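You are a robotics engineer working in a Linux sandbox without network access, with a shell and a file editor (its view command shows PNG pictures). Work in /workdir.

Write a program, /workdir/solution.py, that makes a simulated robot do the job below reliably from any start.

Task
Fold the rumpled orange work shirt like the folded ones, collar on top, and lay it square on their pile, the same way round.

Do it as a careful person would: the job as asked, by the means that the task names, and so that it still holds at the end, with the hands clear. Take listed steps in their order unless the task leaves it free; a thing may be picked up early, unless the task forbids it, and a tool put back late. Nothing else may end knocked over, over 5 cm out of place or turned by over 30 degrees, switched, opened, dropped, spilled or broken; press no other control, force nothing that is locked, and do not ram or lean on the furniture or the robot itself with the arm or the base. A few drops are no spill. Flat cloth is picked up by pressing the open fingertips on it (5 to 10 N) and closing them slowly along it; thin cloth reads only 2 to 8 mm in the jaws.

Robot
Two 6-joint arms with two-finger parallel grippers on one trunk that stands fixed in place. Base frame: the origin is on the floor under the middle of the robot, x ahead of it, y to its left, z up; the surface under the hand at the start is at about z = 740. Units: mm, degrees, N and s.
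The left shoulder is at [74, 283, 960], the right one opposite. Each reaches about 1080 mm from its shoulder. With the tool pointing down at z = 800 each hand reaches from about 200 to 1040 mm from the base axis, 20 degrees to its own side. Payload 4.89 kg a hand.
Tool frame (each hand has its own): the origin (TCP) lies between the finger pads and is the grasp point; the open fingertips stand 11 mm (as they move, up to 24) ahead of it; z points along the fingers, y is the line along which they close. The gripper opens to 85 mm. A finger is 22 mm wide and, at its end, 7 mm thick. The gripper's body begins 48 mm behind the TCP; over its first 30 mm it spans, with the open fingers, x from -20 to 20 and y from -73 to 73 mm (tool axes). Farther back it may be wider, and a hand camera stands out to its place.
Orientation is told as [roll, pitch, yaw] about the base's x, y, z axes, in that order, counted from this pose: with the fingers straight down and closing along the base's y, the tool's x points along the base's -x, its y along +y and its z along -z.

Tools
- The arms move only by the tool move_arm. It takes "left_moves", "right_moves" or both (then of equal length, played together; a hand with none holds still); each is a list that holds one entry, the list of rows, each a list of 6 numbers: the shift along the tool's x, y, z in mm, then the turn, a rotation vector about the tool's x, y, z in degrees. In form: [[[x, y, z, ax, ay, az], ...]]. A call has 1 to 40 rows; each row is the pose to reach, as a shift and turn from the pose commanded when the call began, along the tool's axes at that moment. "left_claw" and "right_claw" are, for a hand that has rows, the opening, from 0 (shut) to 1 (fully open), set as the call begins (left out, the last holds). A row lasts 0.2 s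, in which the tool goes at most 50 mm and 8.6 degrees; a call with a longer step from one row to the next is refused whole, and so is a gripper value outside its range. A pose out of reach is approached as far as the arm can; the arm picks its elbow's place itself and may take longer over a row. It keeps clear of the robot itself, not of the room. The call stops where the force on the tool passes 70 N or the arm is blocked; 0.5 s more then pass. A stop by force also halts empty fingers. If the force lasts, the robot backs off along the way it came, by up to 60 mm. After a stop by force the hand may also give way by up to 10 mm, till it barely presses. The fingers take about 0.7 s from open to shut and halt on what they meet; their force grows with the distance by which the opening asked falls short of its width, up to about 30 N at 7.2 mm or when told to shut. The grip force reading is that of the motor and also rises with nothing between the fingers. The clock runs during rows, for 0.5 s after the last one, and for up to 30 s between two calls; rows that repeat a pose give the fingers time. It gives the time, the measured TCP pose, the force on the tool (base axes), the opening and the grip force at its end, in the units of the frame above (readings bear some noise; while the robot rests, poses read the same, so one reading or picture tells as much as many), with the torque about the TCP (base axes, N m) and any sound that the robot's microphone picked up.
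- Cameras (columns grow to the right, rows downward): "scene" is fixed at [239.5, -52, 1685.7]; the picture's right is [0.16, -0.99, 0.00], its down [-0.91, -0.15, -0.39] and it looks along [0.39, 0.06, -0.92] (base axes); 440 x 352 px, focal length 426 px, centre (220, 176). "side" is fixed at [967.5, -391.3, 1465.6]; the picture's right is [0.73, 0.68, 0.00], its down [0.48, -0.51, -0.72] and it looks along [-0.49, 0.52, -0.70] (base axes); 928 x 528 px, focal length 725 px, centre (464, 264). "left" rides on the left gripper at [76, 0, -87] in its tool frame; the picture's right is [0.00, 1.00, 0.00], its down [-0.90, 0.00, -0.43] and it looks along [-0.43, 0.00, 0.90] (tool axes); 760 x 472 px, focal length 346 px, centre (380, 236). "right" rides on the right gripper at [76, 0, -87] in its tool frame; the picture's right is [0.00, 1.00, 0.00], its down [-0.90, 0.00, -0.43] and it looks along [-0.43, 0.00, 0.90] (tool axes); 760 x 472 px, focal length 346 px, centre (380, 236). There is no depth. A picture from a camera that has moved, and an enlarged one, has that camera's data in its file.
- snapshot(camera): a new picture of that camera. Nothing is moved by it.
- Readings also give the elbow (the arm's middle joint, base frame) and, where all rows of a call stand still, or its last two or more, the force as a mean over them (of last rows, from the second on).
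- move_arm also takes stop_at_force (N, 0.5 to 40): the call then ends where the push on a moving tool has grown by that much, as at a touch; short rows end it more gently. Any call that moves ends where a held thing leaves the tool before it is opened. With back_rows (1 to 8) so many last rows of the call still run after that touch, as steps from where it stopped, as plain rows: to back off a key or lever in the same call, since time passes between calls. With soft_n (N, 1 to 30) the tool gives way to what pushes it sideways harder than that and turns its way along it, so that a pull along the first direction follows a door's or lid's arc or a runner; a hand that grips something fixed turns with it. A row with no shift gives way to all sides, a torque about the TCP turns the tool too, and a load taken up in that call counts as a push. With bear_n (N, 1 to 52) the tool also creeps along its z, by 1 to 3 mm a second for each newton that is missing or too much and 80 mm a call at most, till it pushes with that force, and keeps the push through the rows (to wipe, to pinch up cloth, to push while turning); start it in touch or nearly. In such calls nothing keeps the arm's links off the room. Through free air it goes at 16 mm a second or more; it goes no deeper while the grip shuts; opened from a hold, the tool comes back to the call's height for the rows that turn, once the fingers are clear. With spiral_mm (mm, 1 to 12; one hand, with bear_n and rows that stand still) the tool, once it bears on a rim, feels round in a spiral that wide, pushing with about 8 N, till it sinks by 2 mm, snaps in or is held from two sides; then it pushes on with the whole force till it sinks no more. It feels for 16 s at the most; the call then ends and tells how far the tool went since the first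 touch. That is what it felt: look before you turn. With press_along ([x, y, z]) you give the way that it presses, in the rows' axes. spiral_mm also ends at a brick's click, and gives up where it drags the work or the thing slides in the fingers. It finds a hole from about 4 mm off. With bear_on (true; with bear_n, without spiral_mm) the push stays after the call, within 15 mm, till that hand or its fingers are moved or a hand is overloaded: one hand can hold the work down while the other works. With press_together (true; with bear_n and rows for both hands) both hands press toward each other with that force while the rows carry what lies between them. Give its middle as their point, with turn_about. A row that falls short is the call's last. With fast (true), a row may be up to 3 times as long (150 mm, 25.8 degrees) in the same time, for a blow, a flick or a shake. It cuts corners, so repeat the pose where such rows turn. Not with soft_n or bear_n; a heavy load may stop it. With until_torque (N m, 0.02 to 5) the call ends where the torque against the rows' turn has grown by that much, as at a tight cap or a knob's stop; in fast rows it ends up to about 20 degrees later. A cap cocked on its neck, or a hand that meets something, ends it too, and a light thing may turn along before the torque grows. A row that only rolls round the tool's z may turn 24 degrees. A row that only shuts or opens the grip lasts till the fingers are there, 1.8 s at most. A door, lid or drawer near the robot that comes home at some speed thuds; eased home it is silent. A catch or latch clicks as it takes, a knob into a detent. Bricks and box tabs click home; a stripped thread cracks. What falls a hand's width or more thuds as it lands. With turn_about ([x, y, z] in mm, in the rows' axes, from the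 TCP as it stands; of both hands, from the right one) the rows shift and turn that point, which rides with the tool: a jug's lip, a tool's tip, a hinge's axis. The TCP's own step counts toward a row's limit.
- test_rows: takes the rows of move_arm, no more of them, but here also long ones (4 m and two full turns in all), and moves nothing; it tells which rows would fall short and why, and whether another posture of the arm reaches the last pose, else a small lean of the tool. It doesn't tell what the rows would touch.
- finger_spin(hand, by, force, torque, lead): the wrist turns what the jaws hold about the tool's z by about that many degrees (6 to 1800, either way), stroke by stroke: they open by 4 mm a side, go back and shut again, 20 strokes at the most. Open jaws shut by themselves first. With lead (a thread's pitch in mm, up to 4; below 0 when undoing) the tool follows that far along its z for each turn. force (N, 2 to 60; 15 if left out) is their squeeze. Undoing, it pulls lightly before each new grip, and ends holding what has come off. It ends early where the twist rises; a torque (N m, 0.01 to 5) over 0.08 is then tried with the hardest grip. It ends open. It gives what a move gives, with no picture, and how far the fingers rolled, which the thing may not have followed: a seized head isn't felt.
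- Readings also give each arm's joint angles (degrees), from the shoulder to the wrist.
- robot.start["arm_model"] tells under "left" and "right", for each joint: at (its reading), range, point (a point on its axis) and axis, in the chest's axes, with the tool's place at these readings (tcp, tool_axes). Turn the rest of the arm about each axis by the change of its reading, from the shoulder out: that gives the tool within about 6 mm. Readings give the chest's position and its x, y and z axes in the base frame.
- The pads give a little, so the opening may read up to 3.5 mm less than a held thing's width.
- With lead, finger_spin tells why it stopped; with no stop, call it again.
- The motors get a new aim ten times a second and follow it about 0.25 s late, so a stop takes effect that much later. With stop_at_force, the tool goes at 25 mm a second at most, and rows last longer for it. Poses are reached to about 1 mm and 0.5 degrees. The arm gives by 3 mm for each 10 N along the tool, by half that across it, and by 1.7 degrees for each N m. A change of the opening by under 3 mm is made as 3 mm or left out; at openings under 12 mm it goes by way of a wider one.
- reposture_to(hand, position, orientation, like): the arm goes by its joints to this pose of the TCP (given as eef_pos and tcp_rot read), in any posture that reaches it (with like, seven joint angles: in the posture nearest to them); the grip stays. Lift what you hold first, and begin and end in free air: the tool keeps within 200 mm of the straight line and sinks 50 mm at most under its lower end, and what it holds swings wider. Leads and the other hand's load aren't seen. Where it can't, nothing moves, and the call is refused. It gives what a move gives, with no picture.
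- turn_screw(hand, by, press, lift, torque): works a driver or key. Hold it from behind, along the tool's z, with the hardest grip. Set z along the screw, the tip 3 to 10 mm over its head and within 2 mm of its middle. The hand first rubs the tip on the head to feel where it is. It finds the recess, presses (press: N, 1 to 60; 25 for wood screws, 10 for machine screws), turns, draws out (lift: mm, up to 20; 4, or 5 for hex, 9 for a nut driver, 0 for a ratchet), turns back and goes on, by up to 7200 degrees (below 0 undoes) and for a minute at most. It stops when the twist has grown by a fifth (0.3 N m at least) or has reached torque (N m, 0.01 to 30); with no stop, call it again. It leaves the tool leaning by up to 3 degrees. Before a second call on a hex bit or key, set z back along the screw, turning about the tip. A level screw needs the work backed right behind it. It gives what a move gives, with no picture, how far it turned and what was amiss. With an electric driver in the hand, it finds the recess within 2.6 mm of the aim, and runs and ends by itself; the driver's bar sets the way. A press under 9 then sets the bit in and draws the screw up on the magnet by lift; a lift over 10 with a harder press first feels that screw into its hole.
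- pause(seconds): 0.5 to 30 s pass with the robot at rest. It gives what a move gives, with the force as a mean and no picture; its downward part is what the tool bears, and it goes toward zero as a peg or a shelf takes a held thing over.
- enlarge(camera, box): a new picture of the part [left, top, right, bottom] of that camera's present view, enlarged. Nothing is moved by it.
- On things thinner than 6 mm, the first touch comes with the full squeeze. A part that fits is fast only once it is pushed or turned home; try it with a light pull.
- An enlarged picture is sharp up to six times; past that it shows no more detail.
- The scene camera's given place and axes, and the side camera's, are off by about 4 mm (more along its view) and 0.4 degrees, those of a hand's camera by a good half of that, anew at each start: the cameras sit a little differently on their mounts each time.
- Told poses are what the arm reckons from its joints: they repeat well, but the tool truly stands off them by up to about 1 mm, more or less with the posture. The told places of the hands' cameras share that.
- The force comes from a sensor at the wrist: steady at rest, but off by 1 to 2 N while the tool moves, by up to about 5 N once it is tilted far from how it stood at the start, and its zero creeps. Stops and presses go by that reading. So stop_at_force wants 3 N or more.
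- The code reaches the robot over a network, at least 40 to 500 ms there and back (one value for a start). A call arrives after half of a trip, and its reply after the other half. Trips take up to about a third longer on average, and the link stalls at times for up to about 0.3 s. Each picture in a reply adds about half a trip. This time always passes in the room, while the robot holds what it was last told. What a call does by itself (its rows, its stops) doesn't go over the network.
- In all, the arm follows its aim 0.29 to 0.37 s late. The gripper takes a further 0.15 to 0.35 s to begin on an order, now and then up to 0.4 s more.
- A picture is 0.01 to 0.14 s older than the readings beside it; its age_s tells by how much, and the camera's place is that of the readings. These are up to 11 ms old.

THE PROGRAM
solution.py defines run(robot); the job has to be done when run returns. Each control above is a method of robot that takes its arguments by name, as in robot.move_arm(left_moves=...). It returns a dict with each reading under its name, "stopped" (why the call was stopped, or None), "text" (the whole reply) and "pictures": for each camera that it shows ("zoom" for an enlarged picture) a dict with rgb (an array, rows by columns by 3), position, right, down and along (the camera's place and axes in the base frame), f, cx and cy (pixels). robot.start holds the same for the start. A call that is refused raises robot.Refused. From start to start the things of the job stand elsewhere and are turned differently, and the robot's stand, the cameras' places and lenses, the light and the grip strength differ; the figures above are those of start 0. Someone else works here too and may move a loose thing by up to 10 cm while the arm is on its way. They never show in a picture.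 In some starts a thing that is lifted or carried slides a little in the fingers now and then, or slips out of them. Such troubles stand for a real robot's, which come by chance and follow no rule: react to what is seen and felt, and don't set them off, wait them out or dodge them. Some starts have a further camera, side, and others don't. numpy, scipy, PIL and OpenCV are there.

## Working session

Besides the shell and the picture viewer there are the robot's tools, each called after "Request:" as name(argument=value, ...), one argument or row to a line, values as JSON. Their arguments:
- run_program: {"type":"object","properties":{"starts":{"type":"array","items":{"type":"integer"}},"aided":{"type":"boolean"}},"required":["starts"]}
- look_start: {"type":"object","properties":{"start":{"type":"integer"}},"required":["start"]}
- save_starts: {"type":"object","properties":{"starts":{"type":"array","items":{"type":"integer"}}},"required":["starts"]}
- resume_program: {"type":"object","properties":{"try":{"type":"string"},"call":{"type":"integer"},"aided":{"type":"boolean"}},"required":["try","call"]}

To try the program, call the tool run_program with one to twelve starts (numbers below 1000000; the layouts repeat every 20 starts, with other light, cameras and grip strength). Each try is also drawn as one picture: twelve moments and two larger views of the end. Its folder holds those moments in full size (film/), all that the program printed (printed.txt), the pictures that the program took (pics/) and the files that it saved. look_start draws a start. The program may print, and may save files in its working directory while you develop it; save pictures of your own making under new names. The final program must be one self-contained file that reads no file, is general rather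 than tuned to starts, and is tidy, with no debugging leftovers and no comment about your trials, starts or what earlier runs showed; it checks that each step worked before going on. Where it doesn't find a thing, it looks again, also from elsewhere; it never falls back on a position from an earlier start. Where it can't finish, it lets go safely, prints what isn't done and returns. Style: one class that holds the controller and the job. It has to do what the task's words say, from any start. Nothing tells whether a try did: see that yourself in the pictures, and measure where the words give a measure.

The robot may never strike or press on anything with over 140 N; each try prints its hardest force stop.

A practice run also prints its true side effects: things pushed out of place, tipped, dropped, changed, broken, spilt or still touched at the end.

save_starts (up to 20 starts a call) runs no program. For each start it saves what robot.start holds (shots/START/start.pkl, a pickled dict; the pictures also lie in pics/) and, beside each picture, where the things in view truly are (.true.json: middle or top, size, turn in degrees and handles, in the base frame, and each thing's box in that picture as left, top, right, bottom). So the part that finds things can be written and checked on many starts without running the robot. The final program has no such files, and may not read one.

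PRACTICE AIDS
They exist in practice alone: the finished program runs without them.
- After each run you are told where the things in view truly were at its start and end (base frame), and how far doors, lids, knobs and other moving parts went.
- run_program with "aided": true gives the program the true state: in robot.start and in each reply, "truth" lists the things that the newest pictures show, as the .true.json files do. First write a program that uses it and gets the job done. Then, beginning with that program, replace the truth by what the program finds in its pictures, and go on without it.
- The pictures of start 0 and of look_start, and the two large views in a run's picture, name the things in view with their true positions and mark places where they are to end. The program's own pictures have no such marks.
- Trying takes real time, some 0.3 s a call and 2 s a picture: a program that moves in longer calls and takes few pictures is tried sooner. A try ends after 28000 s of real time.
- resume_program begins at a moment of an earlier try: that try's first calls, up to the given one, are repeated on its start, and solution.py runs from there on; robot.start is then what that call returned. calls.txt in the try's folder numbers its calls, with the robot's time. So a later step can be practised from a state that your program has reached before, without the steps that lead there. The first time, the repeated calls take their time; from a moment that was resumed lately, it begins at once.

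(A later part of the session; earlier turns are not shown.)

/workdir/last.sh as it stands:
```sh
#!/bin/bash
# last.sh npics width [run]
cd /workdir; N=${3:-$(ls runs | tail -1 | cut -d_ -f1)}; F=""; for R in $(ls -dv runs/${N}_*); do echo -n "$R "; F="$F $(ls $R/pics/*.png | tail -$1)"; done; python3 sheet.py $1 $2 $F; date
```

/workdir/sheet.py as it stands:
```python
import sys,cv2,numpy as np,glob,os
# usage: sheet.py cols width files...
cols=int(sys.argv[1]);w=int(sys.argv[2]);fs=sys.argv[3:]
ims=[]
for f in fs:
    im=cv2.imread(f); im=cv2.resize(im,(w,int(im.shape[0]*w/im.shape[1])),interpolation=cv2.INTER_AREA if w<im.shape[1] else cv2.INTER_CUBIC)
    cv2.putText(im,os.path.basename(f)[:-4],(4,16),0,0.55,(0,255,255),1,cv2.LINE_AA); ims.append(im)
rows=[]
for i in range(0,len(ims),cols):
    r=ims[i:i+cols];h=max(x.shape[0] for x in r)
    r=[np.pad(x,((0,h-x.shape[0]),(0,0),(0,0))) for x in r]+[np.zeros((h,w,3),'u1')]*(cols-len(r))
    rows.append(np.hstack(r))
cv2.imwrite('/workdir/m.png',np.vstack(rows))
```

Request:
run_program(
  starts=[0,2,9,11,19],
  aided=true,
)

```text
start 0: the program ran to its end; ended at 47 s after 21 calls; force stops 0; side effects: none; picture: runs/009_start0/film.png
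truly, at the start (base frame, mm): orange work shirt middle [629.0, 27.0, 759.0], its own corners (two of the hem, then the upper outer ends) [[885.0, 308.0, 742.0], [886.0, -183.0, 742.0], [582.0, -128.0, 741.0], [421.0, 181.0, 741.0]], the middle of its top edge [500.0, -132.0, 747.0], 52% lying open; folded work shirt middle [710.0, -471.0, 769.0], turned -97.0 degrees; folded work shirt middle [715.0, -471.0, 749.0], turned -99.0 degrees
truly, at the end (base frame, mm): orange work shirt middle [651.0, 150.0, 749.0], its own corners (two of the hem, then the upper outer ends) [[650.0, 480.0, 741.0], [485.0, 392.0, 741.0], [789.0, 17.0, 741.0], [630.0, -32.0, 745.0]], the middle of its top edge [713.0, -140.0, 742.0], 45% lying open
/workdir/runs/009_start0
[shut] t=10.3 real=51 stop=None | [872, 284, 743] F[-0.3, -0.4, 7.5] o=5.1 g=7.6 | [873, -159, 743] F[-1.3, 1.0, 7.1] o=3.2 g=30.1
[pinch] t=10.3 real=51 stop=None | [872, 284, 743] F[-0.3, -0.4, 7.5] o=5.1 g=7.6 | [873, -159, 743] F[-1.3, 1.0, 7.1] o=3.2 g=30.1
  clear (92, 'upper', 'tool', 568, 748, 81, 37)
[laid] t=18.9 real=121 stop=None | [888, 525, 753] F[0.6, -2.1, 2.6] o=4.0 g=3.6 | [450, 524, 754] F[1.3, -0.8, 3.0] o=2.9 g=29.9
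  clear (82, 'upper', 'tool', 553, 715, 80, 57)
[look] t=23.3 real=143 stop=None | [700, 490, 1197] F[0.4, -0.5, -0.3] o=34.0 g=0.2 | [673, 51, 1199] F[0.3, 0.1, -0.2] o=33.2 g=0.2
   T corners=[[382, -4, 741], [1004, 43, 744], [885, 561, 757], [427, 537, 755]] top_z=772 own_corners=[[878, 565, 768], [436, 514, 746], [416, 45, 741], [984, 27, 747]] neck=[623, -45, 742]
[shut] t=33.9 real=195 stop=None | [798, 537, 745] F[-0.8, -0.1, 6.5] o=4.0 g=6.2 | [768, 8, 743] F[-0.2, 1.9, 7.0] o=4.4 g=6.7
[pinch2] t=33.9 real=195 stop=None | [798, 537, 745] F[-0.8, -0.1, 6.5] o=4.0 g=6.2 | [768, 8, 743] F[-0.2, 1.9, 7.0] o=4.4 g=6.7
  clear (397, 'w1', 'cam', 632, 710, 90, 98)
[hang2] t=37.0 real=212 stop=None | [662, 499, 1246] F[0.6, -0.5, -0.6] o=3.2 g=4.3 | [807, -23, 1245] F[0.2, 0.8, -0.6] o=4.0 g=5.6
   T corners=[[787, -90, 934], [841, -113, 1028], [732, 509, 1209], [630, 461, 886]] top_z=1260 own_corners=[[742, 500, 1207], [627, 433, 882], [738, 5, 766], [842, 21, 1057]] neck=[839, -77, 1100]
  clear (376, 'elbow', 'elbow', 347, 530, 90, 162)
[laid2] t=42.2 real=243 stop=None | [681, 502, 751] F[-1.6, 0.1, 2.7] o=3.2 g=5.5 | [821, -16, 751] F[-0.9, 0.0, 0.0] o=4.0 g=5.3
  clear (295, 'tool', 'cam', 592, 794, 89, 162)
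   T corners=[[628, -173, 759], [850, -86, 749], [668, 510, 762], [441, 436, 758]] top_z=781 own_corners=[[650, 480, 741], [485, 392, 741], [789, 17, 741], [630, -32, 745]] neck=[713, -140, 742]

start 2: the program ran to its end; ended at 47 s after 21 calls; force stops 0; side effects: none; picture: runs/009_start2/film.png
truly, at the start (base frame, mm): orange work shirt middle [598.0, 104.0, 759.0], its own corners (two of the hem, then the upper outer ends) [[903.0, 332.0, 742.0], [812.0, -150.0, 742.0], [524.0, -40.0, 741.0], [423.0, 294.0, 741.0]], the middle of its top edge [442.0, -29.0, 747.0], 52% lying open; folded work shirt middle [750.0, -348.0, 769.0], turned -104.0 degrees; folded work shirt middle [753.0, -340.0, 749.0], turned -107.0 degrees
truly, at the end (base frame, mm): orange work shirt middle [661.0, 118.0, 751.0], its own corners (two of the hem, then the upper outer ends) [[623.0, 453.0, 742.0], [604.0, 425.0, 742.0], [764.0, -9.0, 741.0], [642.0, -52.0, 766.0]], the middle of its top edge [693.0, -117.0, 748.0], 47% lying open
/workdir/runs/009_start2
[shut] t=10.9 real=47 stop=None | [885, 311, 743] F[-0.4, -0.7, 6.8] o=2.4 g=33.9 | [804, -123, 743] F[1.7, 1.1, 7.3] o=6.8 g=4.7
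[pinch] t=10.9 real=47 stop=None | [885, 311, 743] F[-0.4, -0.7, 6.8] o=2.4 g=33.9 | [804, -123, 743] F[1.7, 1.1, 7.3] o=6.8 g=4.7
  clear (92, 'upper', 'tool', 568, 748, 81, 37)
  TEXT ['the right forearm leant on something, up to 17 N']
[laid] t=19.7 real=107 stop=None | [888, 524, 753] F[0.2, -0.7, 4.2] o=2.0 g=31.8 | [448, 522, 754] F[3.4, -2.4, 7.1] o=2.4 g=35.7
  clear (80, 'upper', 'tool', 554, 712, 80, 57)
[look] t=25.7 real=137 stop=None | [700, 489, 1199] F[0.3, 0.0, 0.5] o=33.6 g=0.0 | [681, 56, 1198] F[1.0, -0.3, 0.2] o=34.0 g=0.0
   T corners=[[950, -21, 744], [894, 541, 753], [449, 567, 750], [367, -10, 745]] top_z=782 own_corners=[[894, 541, 753], [460, 545, 759], [414, -3, 757], [915, -29, 754]] neck=[630, -30, 742]
[shut] t=33.0 real=163 stop=None | [819, 522, 744] F[-0.5, -0.2, 7.8] o=3.2 g=36.0 | [777, 5, 743] F[-0.9, 0.2, 8.8] o=3.2 g=35.4
[pinch2] t=33.0 real=163 stop=None | [819, 522, 744] F[-0.5, -0.2, 7.8] o=3.2 g=36.0 | [777, 5, 743] F[-0.9, 0.2, 8.8] o=3.2 g=35.4
  clear (388, 'w1', 'cam', 650, 716, 90, 98)
[hang2] t=36.3 real=193 stop=None | [670, 497, 1247] F[-0.5, -1.0, -0.7] o=3.2 g=36.0 | [807, -18, 1246] F[0.8, 0.0, -0.6] o=3.2 g=36.1
   T corners=[[819, -115, 952], [872, -93, 1023], [705, 479, 1110], [663, 495, 1232]] top_z=1259 own_corners=[[692, 486, 1164], [735, 445, 871], [748, -18, 766], [837, 20, 1057]] neck=[837, -58, 1084]
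  clear (380, 'elbow', 'elbow', 350, 534, 90, 162)
[laid2] t=41.8 real=241 stop=None | [687, 501, 751] F[-0.8, -0.1, 1.4] o=3.2 g=35.2 | [826, -14, 751] F[-0.6, -0.2, 1.6] o=3.2 g=35.8
  clear (296, 'tool', 'cam', 595, 791, 89, 162)
   T corners=[[617, -161, 769], [833, -107, 744], [688, 500, 760], [465, 446, 754]] top_z=787 own_corners=[[623, 453, 742], [604, 425, 742], [764, -9, 741], [642, -52, 766]] neck=[693, -117, 748]

start 9: the program ran to its end; ended at 50 s after 21 calls; force stops 0; side effects: none; picture: runs/009_start9/film.png
truly, at the start (base frame, mm): orange work shirt middle [469.0, 8.0, 759.0], its own corners (two of the hem, then the upper outer ends) [[781.0, 226.0, 742.0], [674.0, -253.0, 742.0], [389.0, -133.0, 741.0], [300.0, 204.0, 741.0]], the middle of its top edge [308.0, -119.0, 747.0], 52% lying open; folded work shirt middle [417.0, -513.0, 769.0], turned -92.0 degrees; folded work shirt middle [423.0, -512.0, 749.0], turned -94.0 degrees
truly, at the end (base frame, mm): orange work shirt middle [581.0, 135.0, 751.0], its own corners (two of the hem, then the upper outer ends) [[529.0, 482.0, 743.0], [535.0, 446.0, 742.0], [675.0, 2.0, 741.0], [567.0, -47.0, 766.0]], the middle of its top edge [661.0, -132.0, 742.0], 48% lying open
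/workdir/runs/009_start9
[shut] t=6.8 real=24 stop=None | [763, 205, 744] F[-0.2, -0.8, 7.4] o=2.3 g=34.9 | [666, -227, 743] F[1.0, 1.3, 6.3] o=3.2 g=34.8
[pinch] t=6.8 real=24 stop=None | [763, 205, 744] F[-0.2, -0.8, 7.4] o=2.3 g=34.9 | [666, -227, 743] F[1.0, 1.3, 6.3] o=3.2 g=34.8
  clear (80, 'upper', 'tool', 531, 735, 81, 37)
  TEXT ['the right forearm leant on something, up to 15 N']
[laid] t=15.6 real=96 stop=None | [853, 525, 755] F[0.1, 0.7, 1.1] o=2.0 g=34.7 | [414, 524, 753] F[3.9, -5.6, 8.6] o=2.3 g=34.5
  clear (69, 'upper', 'tool', 517, 701, 79, 56)
[look] t=21.5 real=120 stop=None | [664, 489, 1199] F[-0.1, 0.4, 0.3] o=33.9 g=0.1 | [642, 54, 1201] F[0.4, -0.8, 0.4] o=33.9 g=0.0
   T corners=[[927, -1, 745], [858, 532, 750], [393, 552, 748], [330, -8, 757]] top_z=770 own_corners=[[854, 529, 762], [414, 529, 756], [325, 47, 743], [916, -9, 746]] neck=[559, -57, 742]
[shut] t=34.1 real=181 stop=None | [775, 509, 745] F[-1.4, 1.2, 6.8] o=1.7 g=34.2 | [707, -21, 743] F[-1.4, -0.1, 6.4] o=4.3 g=8.1
[pinch2] t=34.1 real=181 stop=None | [775, 509, 745] F[-1.4, 1.2, 6.8] o=1.7 g=34.2 | [707, -21, 743] F[-1.4, -0.1, 6.4] o=4.3 g=8.1
  clear (397, 'w1', 'cam', 604, 642, 90, 98)
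[hang2] t=37.4 real=204 stop=None | [596, 505, 1247] F[-0.5, -1.0, -0.8] o=1.7 g=34.4 | [738, -28, 1246] F[0.4, -0.5, -1.0] o=3.5 g=6.3
   T corners=[[728, -106, 997], [775, -115, 1035], [606, 516, 1197], [574, 499, 1230]] top_z=1258 own_corners=[[608, 508, 1142], [655, 457, 869], [674, -7, 766], [755, 15, 1055]] neck=[768, -83, 1108]
  clear (333, 'elbow', 'upper', 311, 483, 90, 162)
[laid2] t=43.2 real=242 stop=None | [614, 504, 750] F[-0.8, 0.1, 0.4] o=1.7 g=33.6 | [756, -18, 751] F[-0.9, -0.2, 0.2] o=4.1 g=6.1
  clear (292, 'tool', 'cam', 550, 771, 90, 162)
   T corners=[[537, -161, 747], [773, -81, 752], [605, 516, 748], [396, 469, 754]] top_z=778 own_corners=[[529, 482, 743], [535, 446, 742], [675, 2, 741], [567, -47, 766]] neck=[661, -132, 742]

start 11: the program ran to its end; ended at 46 s after 21 calls; force stops 0; side effects: none; picture: runs/009_start11/film.png
truly, at the start (base frame, mm): orange work shirt middle [621.0, 242.0, 759.0], its own corners (two of the hem, then the upper outer ends) [[916.0, 482.0, 742.0], [845.0, -3.0, 742.0], [553.0, 95.0, 741.0], [438.0, 424.0, 741.0]], the middle of its top edge [471.0, 102.0, 747.0], 52% lying open; folded work shirt middle [673.0, -249.0, 769.0], turned -84.0 degrees; folded work shirt middle [676.0, -240.0, 749.0], turned -87.0 degrees
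truly, at the end (base frame, mm): orange work shirt middle [605.0, 225.0, 750.0], its own corners (two of the hem, then the upper outer ends) [[566.0, 593.0, 742.0], [553.0, 538.0, 742.0], [722.0, 87.0, 741.0], [584.0, 43.0, 756.0]], the middle of its top edge [685.0, -62.0, 742.0], 48% lying open
/workdir/runs/009_start11
[shut] t=11.1 real=53 stop=None | [899, 461, 743] F[-1.3, -0.1, 7.5] o=2.0 g=13.4 | [835, 23, 743] F[2.7, 0.5, 6.0] o=3.7 g=10.3
[pinch] t=11.1 real=53 stop=None | [899, 461, 743] F[-1.3, -0.1, 7.5] o=2.0 g=13.4 | [835, 23, 743] F[2.7, 0.5, 6.0] o=3.7 g=10.3
  reach! right 817.9997921312764
  clear (86, 'fore', 'fing', 548, 741, 79, 39)
[laid] t=20.1 real=115 stop=None | [888, 599, 753] F[2.0, 1.6, 1.6] o=2.0 g=12.5 | [448, 597, 753] F[1.4, -1.9, 8.4] o=2.7 g=7.3
  clear (64, 'upper', 'tool', 562, 751, 80, 81)
[look] t=25.8 real=137 stop=None | [700, 564, 1198] F[1.4, 1.3, 0.0] o=33.7 g=0.1 | [684, 132, 1200] F[0.6, -0.1, -0.3] o=33.3 g=0.2
   T corners=[[936, 46, 749], [895, 598, 744], [430, 615, 753], [382, 46, 752]] top_z=770 own_corners=[[885, 585, 755], [439, 591, 758], [361, 89, 744], [913, 37, 754]] neck=[597, -19, 747]
[shut] t=33.0 real=163 stop=None | [803, 566, 743] F[-0.5, -0.1, 7.5] o=2.0 g=40.7 | [744, 16, 743] F[1.4, -0.3, 7.7] o=3.7 g=41.6
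[pinch2] t=33.0 real=163 stop=None | [803, 566, 743] F[-0.5, -0.1, 7.5] o=2.0 g=40.7 | [744, 16, 743] F[1.4, -0.3, 7.7] o=3.7 g=41.6
  clear (403, 'upper', 'elbow', 641, 772, 90, 162)
[hang2] t=36.1 real=183 stop=None | [623, 587, 1247] F[-0.1, -0.4, -1.3] o=2.0 g=41.0 | [769, 38, 1246] F[0.1, 0.4, -0.6] o=3.1 g=40.8
   T corners=[[775, -37, 1181], [815, -26, 1033], [628, 615, 1245], [615, 613, 1250]] top_z=1257 own_corners=[[628, 605, 1176], [655, 555, 860], [720, 77, 756], [777, 98, 1050]] neck=[801, -17, 1111]
  clear (308, 'elbow', 'elbow', 331, 539, 90, 162)
[laid2] t=41.5 real=215 stop=None | [641, 589, 751] F[-0.3, -0.1, 0.2] o=2.0 g=41.1 | [785, 47, 752] F[-0.3, -0.5, 0.7] o=3.1 g=41.0
  clear (300, 'tool', 'cam', 579, 792, 89, 162)
   T corners=[[565, -86, 747], [800, 7, 749], [637, 617, 752], [406, 548, 751]] top_z=779 own_corners=[[566, 593, 742], [553, 538, 742], [722, 87, 741], [584, 43, 756]] neck=[685, -62, 742]

start 19: the program ran to its end; ended at 49 s after 21 calls; force stops 0; side effects: none; picture: runs/009_start19/film.png
truly, at the start (base frame, mm): orange work shirt middle [671.0, -4.0, 759.0], its own corners (two of the hem, then the upper outer ends) [[960.0, 243.0, 742.0], [901.0, -244.0, 742.0], [606.0, -152.0, 741.0], [483.0, 175.0, 741.0]], the middle of its top edge [524.0, -146.0, 747.0], 52% lying open; folded work shirt middle [693.0, -502.0, 769.0], turned -101.0 degrees; folded work shirt middle [697.0, -498.0, 749.0], turned -103.0 degrees
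truly, at the end (base frame, mm): orange work shirt middle [716.0, 148.0, 748.0], its own corners (two of the hem, then the upper outer ends) [[702.0, 479.0, 741.0], [548.0, 395.0, 742.0], [861.0, 18.0, 741.0], [694.0, -52.0, 746.0]], the middle of its top edge [770.0, -117.0, 742.0], 47% lying open
/workdir/runs/009_start19
[shut] t=10.9 real=54 stop=None | [944, 220, 743] F[-0.2, -1.9, 8.3] o=5.2 g=4.5 | [890, -219, 744] F[-0.8, 0.0, 7.4] o=2.7 g=42.6
[pinch] t=10.9 real=54 stop=None | [944, 220, 743] F[-0.2, -1.9, 8.3] o=5.2 g=4.5 | [890, -219, 744] F[-0.8, 0.0, 7.4] o=2.7 g=42.6
  clear (97, 'upper', 'tool', 589, 757, 82, 37)
  TEXT ['the right forearm leant on something, up to 10 N']
[laid] t=19.6 real=130 stop=None | [909, 525, 753] F[-1.2, -1.1, -0.6] o=2.1 g=42.9 | [471, 523, 755] F[-0.6, -3.4, 9.7] o=2.7 g=42.0
  clear (86, 'upper', 'tool', 575, 723, 80, 59)
[look] t=25.4 real=155 stop=None | [722, 490, 1200] F[-0.8, 0.2, -0.4] o=33.6 g=0.1 | [702, 56, 1196] F[-0.3, 0.1, 0.1] o=34.0 g=0.1
   T corners=[[431, -24, 735], [991, 9, 742], [918, 535, 757], [449, 546, 756]] top_z=769 own_corners=[[915, 530, 769], [452, 515, 746], [426, 73, 593], [970, -4, 748]] neck=[612, -31, 742]
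[shut] t=36.5 real=212 stop=None | [824, 507, 744] F[-1.5, -0.2, 6.3] o=2.3 g=4.0 | [760, 10, 744] F[-1.2, -1.0, 8.1] o=5.2 g=5.2
[pinch2] t=36.5 real=212 stop=None | [824, 507, 744] F[-1.5, -0.2, 6.3] o=2.3 g=4.0 | [760, 10, 744] F[-1.2, -1.0, 8.1] o=5.2 g=5.2
  clear (369, 'w1', 'cam', 654, 704, 90, 98)
[hang2] t=39.7 real=232 stop=None | [736, 489, 1246] F[0.0, -0.3, -0.4] o=1.7 g=42.2 | [870, -10, 1246] F[-1.9, -0.3, -0.1] o=2.7 g=42.8
   T corners=[[863, -100, 996], [911, -109, 1035], [807, 507, 1185], [725, 506, 1234]] top_z=1255 own_corners=[[812, 501, 1195], [713, 449, 884], [811, 2, 764], [908, 30, 1050]] neck=[899, -56, 1093]
  clear (373, 'tool', 'cam', 587, 794, 89, 71)
[laid2] t=45.1 real=261 stop=None | [751, 492, 751] F[-0.7, -0.3, 1.0] o=1.7 g=43.1 | [887, -4, 751] F[-1.3, -0.5, 1.3] o=2.7 g=43.2
  clear (302, 'tool', 'cam', 639, 794, 88, 162)
   T corners=[[684, -164, 753], [900, -91, 749], [729, 510, 755], [482, 435, 752]] top_z=776 own_corners=[[702, 479, 741], [548, 395, 742], [861, 18, 741], [694, -52, 746]] neck=[770, -117, 742]
```

```bash
cd /workdir; ./last.sh 6 330
```

```text
runs/009_start0 runs/009_start2 runs/009_start9 runs/009_start11 runs/009_start19 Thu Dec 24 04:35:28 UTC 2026
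```

View /workdir/m.png

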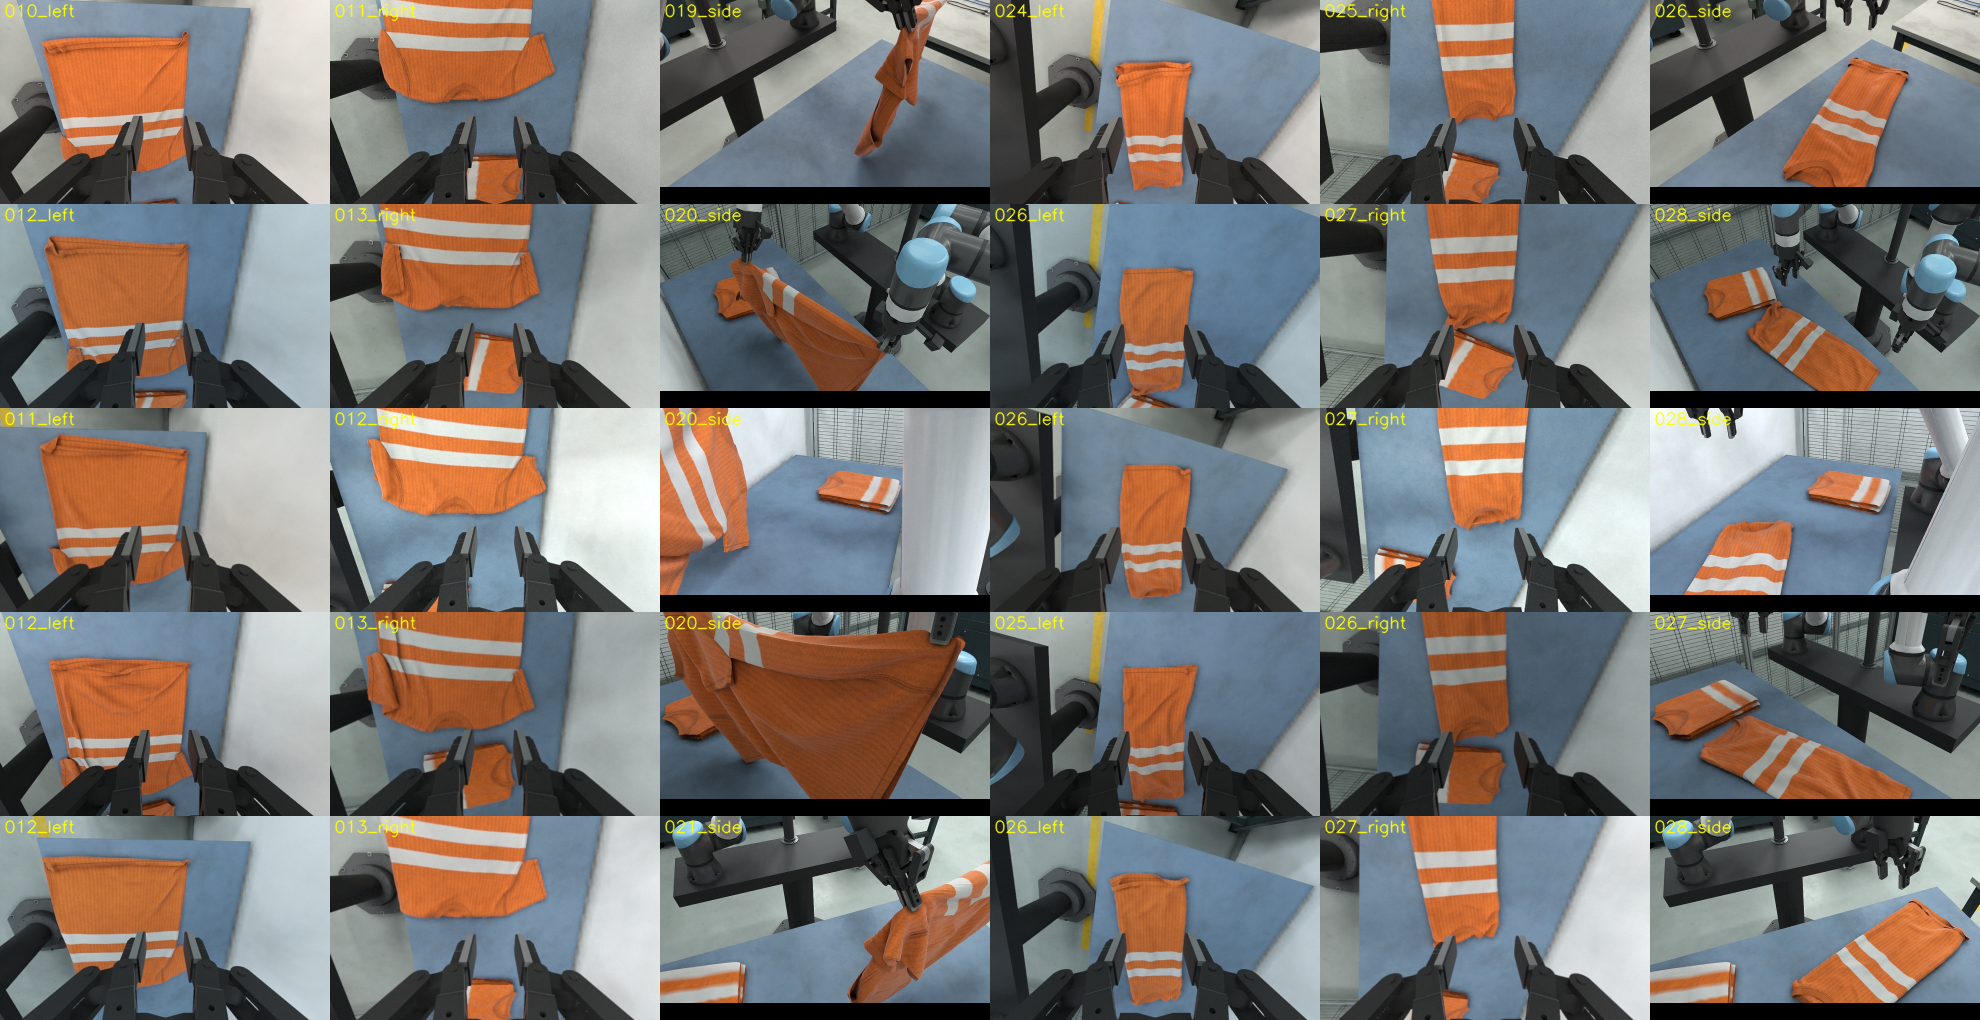

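```bash
cd /workdir && ls && ls dev runs && cat dev/lib.py && cat dev/e8.py
```

```text
chain.py
dev
last.sh
lay.pkl
lay.py
m.png
m2.png
mk.sh
mont.py
pics
pv.py
runs
rv.py
sheet.py
shots
solution.py
start0
top.py
dev:
e1.py
e2.py
e3.py
e4.py
e5.py
e6.py
e7.py
e8.py
kin.py
lib.py

runs:
002_start0
003_start0
004_start0
005_start0
006_start0
007_start0
008_start0
008_start11
008_start19
009_start0
009_start11
009_start19
009_start2
009_start9
import time, pickle
import numpy as np, cv2
from scipy.spatial.transform import Rotation as Rot, Slerp
R0=np.diag([-1.,1,-1])
def ori(yaw=0,tilt=0,toward=0):
    """fingers down, turned by yaw, then leaned by tilt so that they point toward the azimuth"""
    a=np.radians(toward)
    ax=np.array([np.sin(a),-np.cos(a),0])
    return Rot.from_rotvec(ax*np.radians(tilt)).as_matrix()@Rot.from_euler('z',yaw,degrees=True).as_matrix()@R0
class C:
    def __init__(s,robot):
        s.r=robot; s.last=robot.start; s.n=0; s.t0=time.time()
    def pos(s,h): return np.array(s.last[h+'_eef_pos'],float)
    def rot(s,h): return Rot.from_euler('xyz',s.last[h+'_tcp_rot'],degrees=True).as_matrix()@R0
    def log(s,tag=''):
        l=s.last
        print(f"[{tag}] t={l['time_s']} real={time.time()-s.t0:.0f} stop={l['stopped']}",*(f"| {tips(s,h).round().astype(int).tolist()} F{l[h+'_wrist_force']} o={l[h+'_opening']} g={l[h+'_finger_force']}" for h in('left','right')))
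    def truth(s):
        for t in s.tr or []:
            if t['name'][0]=='o': print('   T',*(f"{k}={np.array(v).astype(int).tolist()}" for k,v in t.items() if k in('own_corners','neck','top_z','corners')))
    def path(s,ways,speed=200,turn=40,hold=0,claw=None,ease=True,**kw):
        """ways: hand -> list of (pos,R)"""
        P={h:[s.pos(h)]+[np.array(p,float) if p is not None else s.pos(h) for p,_ in w] for h,w in ways.items()}
        Q={}
        for h,w in ways.items():
            q=[s.rot(h)]
            for _,R in w: q.append(q[-1] if R is None else R)
            Q[h]=Rot.from_matrix(np.array(q))
        n=len(next(iter(P.values())))
        dt=np.full(n-1,1e-3)
        for h in ways:
            dt=np.maximum(dt,np.linalg.norm(np.diff(P[h],axis=0),axis=1)/speed)
            dt=np.maximum(dt,np.degrees((Q[h][:-1].inv()*Q[h][1:]).magnitude())/turn)
        T=np.r_[0,np.cumsum(dt)]
        k=max(1,int(np.ceil(T[-1]/0.2)))
        ts=np.r_[np.linspace(0,T[-1],k+1)[1:],[T[-1]]*hold]
        ts=np.minimum(ts,T[-1])
        poses={h:list(zip(np.stack([np.interp(ts,T,np.array(P[h])[:,i]) for i in range(3)],1),Slerp(T,Q[h])(ts).as_matrix())) for h in ways}
        return s.play(poses,claw,**kw)
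    def play(s,poses,claw=None,**kw):
        n=len(next(iter(poses.values())))
        for i in range(0,n,40):
            a=dict(kw)
            for h,ps in poses.items():
                p0,Rr=s.pos(h),s.rot(h)
                a[h+'_moves']=[[np.r_[Rr.T@(p-p0),Rot.from_matrix(Rr.T@R).as_rotvec(degrees=True)].round(2).tolist() for p,R in ps[i:i+40]]]
                if claw is not None and i==0: a[h+'_claw']=float(claw[h] if isinstance(claw,dict) else claw)
            s.last=s.r.move_arm(**a)
            odd=[l for l in s.last['text'].split('\n') if not l.startswith(('left_','right_','chest','time_s','left joints','right joints'))]
            if odd: print('  TEXT',odd)
            if s.last['stopped']: break
        return s.last
    def go(s,speed=240,**kw):
        ways={h:[kw.pop(h)] for h in('left','right') if h in kw}
        return s.path(ways,speed,**kw)
    def still(s,hands,n,claw=None,**kw):
        a=dict(kw)
        for h in hands:
            a[h+'_moves']=[[[0]*6]*n]
            if claw is not None: a[h+'_claw']=float(claw)
        s.last=s.r.move_arm(**a); return s.last
    def snap(s,cam,name=None):
        r=s.r.snapshot(camera=cam); p=r['pictures'][cam]; s.tr=r.get('truth')
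        s.n+=1
        pickle.dump(p,open(f"p{s.n:02d}_{name or ''}_{cam}.pkl",'wb'))
        return p
TZ=740.; H=['left','right']; SG={'left':1,'right':-1}; BASE={'left':np.array([60,420.]),'right':np.array([60,-420.])}
def tip(p,R):
    """TCP pose that puts the lowest part of the fingertips at p"""
    x=R[:,0]; k=np.clip(-x[2]/0.17,-1,1)
    q=np.array(p,float)-R[:,2]*23.5-x*8*k; q[2]=p[2]-R[2,2]*23.5+11*abs(x[2])
    return (q,R)
def need(h,p,yaw=0,least=0):
    d=np.array(p[:2])-BASE[h]; r=np.sqrt(d@d-134**2); az=np.degrees(np.arctan2(d[1],d[0]))
    for t in range(least,56):
        a=np.radians(t)
        if np.hypot(r-100*np.cos(a)-266*np.sin(a),p[2]+266*np.cos(a)-100*np.sin(a)-960)<805: break
    return t,az
def pinch(c,tg,op=0.4,n=7,rows=2,z=2):
    c.path({h:[tip([p[0],p[1],TZ+z+45],R),tip([p[0],p[1],TZ+z+14],R)] for h,(p,R) in tg.items()},speed=240,claw=op)
    c.path({h:[tip([p[0],p[1],TZ+z-0.5],R)] for h,(p,R) in tg.items()},speed=30)
    R=next(iter(tg.values()))[1]; pa=(R.T@[0,0,-1]).tolist()
    c.still(list(tg),1,bear_n=n,press_along=pa)
    c.still(list(tg),rows,claw=0,bear_n=n,press_along=pa); c.log('shut')
def shirt(c): return [t for t in c.tr if t['name'].startswith('orange')][0]
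def zoom(c,cam,box,name=''):
    r=c.r.enlarge(camera=cam,box=box); c.tr=r.get('truth') or c.tr; c.n+=1
    pickle.dump(r['pictures']['zoom'],open(f"p{c.n:02d}_{name}_z{cam}.pkl",'wb'))
def away(c,claw=None):
    c.path({h:[(c.pos(h)+[0,0,60],None),([520,SG[h]*520+40,1050],ori())] for h in H},speed=240,claw=claw)
    c.tr=None; zoom(c,'scene',[70,0,370,300]); c.truth()
XE={(710, -471): 388, (700, -436): 396, (750, -348): 392, (774, -449): 448, (737, -434): 440, (491, -420): 244, (628, -426): 348, (702, -536): 392, (656, -427): 344, (417, -513): 208, (751, -522): 396, (673, -249): 348, (629, -480): 344, (650, -423): 392, (575, -339): 344, (622, -498): 284, (645, -483): 388, (723, -419): 388, (565, -294): 200, (693, -502): 456}
def lean(h,p,lim=795):
    d=np.array(p[:2])-BASE[h]; r=np.sqrt(max(d@d-134**2,1)); az=np.degrees(np.arctan2(d[1],d[0]))
    t=np.arange(0,100.);a=np.radians(t)
    w=np.hypot(r-100*np.cos(a)-266*np.sin(a),p[2]+266*np.cos(a)-100*np.sin(a)-960)
    return t[np.argmax(w<=max(lim,w.min()+4))],az,w.min()
def timed(keys):
    """keys: (seconds since the last key, values); returns one value row each 0.2 s"""
    T=np.cumsum([k[0] for k in keys]);V=np.array([k[1] for k in keys],float)
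    ts=np.arange(0.2,T[-1]+0.19,0.2)
    return np.stack([np.interp(ts,T,V[:,i]) for i in range(V.shape[1])],1)
def fly(c,rows,least=None,**kw):
    """rows: hand -> array of x,y,z,yaw[,extra lean x, y] of the fingertips"""
    poses={}
    for h,A in rows.items():
        N=np.array([lean(h,a[:3]) for a in A]); k=np.arange(len(A))
        if N[:,2].max()>812: print('  reach!',h,N[:,2].max())
        if least is not None: N[:,0]=np.maximum(N[:,0],least(h,A))
        t=np.array([max(N[:,0]-6*abs(k-i)) for i in k])
        Rp=c.rot(h);poses[h]=[]
        for a,ti,az in zip(A,t,N[:,1]):
            v=ti*np.array([np.cos(np.radians(az)),np.sin(np.radians(az))])+(a[4:6] if len(a)>4 else 0)
            R=ori(a[3],np.hypot(*v),np.degrees(np.arctan2(v[1],v[0])))
            w=Rot.from_matrix(Rp.T@R).as_rotvec(degrees=True);n=np.linalg.norm(w)
            if n>12: R=Rp@Rot.from_rotvec(w*12/n,degrees=True).as_matrix()
            poses[h].append((a[:3]-R[:,2]*23.5,R));Rp=R
    if len(poses)==2: print('  clear',min(clear(a,b) for a,b in zip(poses['left'],poses['right'])))
    return c.play(poses,fast=True,**kw)
def bar(A,yaw0=(0,0)):
    """A: rows of x,y,z,turn,half width"""
    a=np.radians(A[:,3]);v=np.stack([-np.sin(a),np.cos(a),0*a],1)*A[:,4:5]
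    return {h:np.c_[A[:,:3]+SG[h]*v,A[:,3]+y0,A[:,5:]] for h,y0 in zip(H,yaw0)}
def tips(c,h): return c.pos(h)+c.rot(h)[:,2]*23.5
def barnow(c):
    l,r=tips(c,'left'),tips(c,'right');d=l-r
    return [*((l+r)/2),np.degrees(np.arctan2(-d[0],d[1])),np.hypot(d[0],d[1])/2]
def uv(a): a=np.radians(a); return np.array([np.cos(a),np.sin(a)]),np.array([-np.sin(a),np.cos(a)])
def links(h,p,R):
    s=SG[h];z=R[:,2];b=np.r_[BASE[h],960.];w2=p-242*z;d=w2-b
    ph=np.arctan2(d[1],d[0])+s*np.arcsin(min(1,134/np.hypot(d[0],d[1])))
    e=np.array([np.cos(ph),np.sin(ph),0]);n=np.array([-e[1],e[0],0])
    l=np.cross(z,n);sq5=np.linalg.norm(l);l/=sq5;wa=w2-100*l;w1=wa+s*134*n
    r,hh=(w1-b)@e,w1[2]-960;D=np.hypot(r,hh)
    a=np.arctan2(hh,r)+np.arccos(np.clip((425**2+D*D-392**2)/(2*425*D),-1,1))
    el=b+425*(e*np.cos(a)+[0,0,np.sin(a)]);o=-s*n
    cam=p+R@[76,0,-87]
    return D,np.degrees(np.arcsin(min(sq5,1))),dict(upper=(b+138*o,el+138*o,58),elbow=(el,el+138*o,60),fore=(el+7*o,w1+7*o,45),w1=(w1,wa,42),w2=(wa,w2,42),tool=(w2,p-80*z,42),fing=(p-80*z,p+5*z,25),cam=(p-87*z,cam,20))
def segd(a,b,c,d):
    t=np.linspace(0,1,12)[:,None];P=a+(b-a)*t;v=d-c
    u=np.clip((P-c)@v/(v@v),0,1)[:,None]
    return np.linalg.norm(P-c-u*v,axis=1).min()
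def clear(pl,pr):
    Dl,ql,A=links('left',*pl);Dr,qr,B=links('right',*pr)
    m=min((segd(a[0],a[1],b[0],b[1])-a[2]-b[2],i,j) for i,a in A.items() for j,b in B.items())
    low=min(min(a[0][2],a[1][2])-a[2] for X in(A,B) for k,a in X.items() if k!='fing')
    return round(m[0]),m[1],m[2],round(Dl),round(Dr),round(min(ql,qr)),round(low-740)
import os
def run(robot):
    print(os.getcwd())
    c=C(robot); c.tr=robot.start['truth']
    P=[t for t in c.tr if t['name'].startswith('folded')][0]; xe=XE[(int(P['centre'][0]),int(P['centre'][1]))]
    pc=np.array(P['centre'][:2]);pu,pv=uv(P['yaw']+90);yp=max((pc+143*pv+k*pu)[1] for k in(-180,160))
    oc=np.array(shirt(c)['own_corners'])[:,:2]; d=oc[0]-oc[1]; a=np.degrees(np.arctan2(-d[0],d[1]))
    tg={}
    for h,p in zip(H,oc):
        u,v=uv(a+SG[h]*6); tg[h]=(p-16*u-22*SG[h]*v,ori(a+SG[h]*6))
    pinch(c,tg,rows=1); c.log('pinch')
    xc=min(max(670,xe+235),xe+425); y0=max(yp+15,-150); hw=219; yr=max(y0+50,-20 if xc>680 else -50)
    b=barnow(c)
    ky=[(0,b),(0.4,[b[0]-10,b[1],b[2]+70,b[3],hw]),(1.6,[xc+30,200,1170,-30,hw]),(1.4,[xc,yr+260,1500,-85,hw]),(0.6,[xc,yr+280,1510,-90,hw]),
        (0.6,[xc,yr,1480,-90,hw]),(0.2,[xc,yr,1440,-90,hw]),(0.2,[xc,yr+15,1360,-90,hw]),(0.4,[xc,y0+170,1250,-90,hw]),(2.0,[xc,y0+650,775,-90,hw]),(0.4,[xc,y0+674,756,-90,hw])]
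    def least(h,A):
        k=np.arange(len(A)); return np.minimum(np.minimum(k*4,{'left':60,'right':75}[h]),{'left':45,'right':52}[h]+(A[:,2]-752)/5)
    fly(c,bar(timed(ky)),least); c.log('laid')
    c.still(H,1,claw=0.5)
    l,r=tips(c,'left'),tips(c,'right')
    fly(c,{'left':timed([(0,[*l,-90]),(.4,[*(l+[0,0,70]),-90]),(1.6,[xc+30,y0+640,1200,-90])]),
           'right':timed([(0,[*r,-90]),(.4,[*(r+[0,-60,50]),-90]),(.8,[xc-150,y0+330,900,-90]),(.8,[xc,y0+200,1200,-90])])},lambda h,A:55-np.maximum(np.arange(len(A))-2,0)*8.,claw=0.4)
    c.log('look');c.snap('left','flat');c.snap('right','flat');c.truth()
    S=shirt(c);oc=np.array(S['own_corners'])[:,:2];nk=np.array(S['neck'][:2]);hm=(oc[0]+oc[1])/2
    v=(oc[0]-oc[1]);v/=np.linalg.norm(v);u=nk-hm;u/=np.linalg.norm(u);a=np.degrees(np.arctan2(u[1],u[0]))
    pinch(c,{'left':(hm+143*v+20*u,ori(a)),'right':(nk+143*v-36*u,ori(a))},rows=1); c.log('pinch2')
    b=barnow(c);T=15;n,_=uv(T);cs=np.array([max(xe+240,560),y0+360]);hw=b[4]+8
    def at(q,z,w=hw): return [*(cs+q*n),TZ+z,T,w]
    ky=[(0,b),(.4,[b[0]-20,b[1],TZ+70,b[3],hw]),(1.6,at(110,500)),(.4,at(110,510))]
    fly(c,bar(timed(ky),(-90,-90))); c.log('hang2'); c.snap('side','hang');c.truth()
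    ky=[(0,barnow(c)),(.6,at(45,455)),(.6,at(-60,369)),(.2,at(-95,340)),(.6,at(-185,245)),(.8,at(-70,180)),(.6,at(20,90)),(.8,at(118,16)),(.2,at(128,10,hw-4))]
    fly(c,bar(timed(ky),(-90,-90))); c.log('laid2')
    c.still(H,1,claw=0.6)
    l,r=tips(c,'left'),tips(c,'right');_,w=uv(T)
    fly(c,{'left':timed([(0,[*l,T-90]),(.4,[*(l+[0,0,70]),T-90]),(.8,[*(cs+300*w),1150,T-90])]),
           'right':timed([(0,[*r,T-90]),(.4,[*(r+[0,0,70]),T-90]),(.8,[*(cs-130*w),1150,T-90])])})
    c.snap('left','strip');c.snap('right','strip');c.snap('side','strip');c.truth()
```

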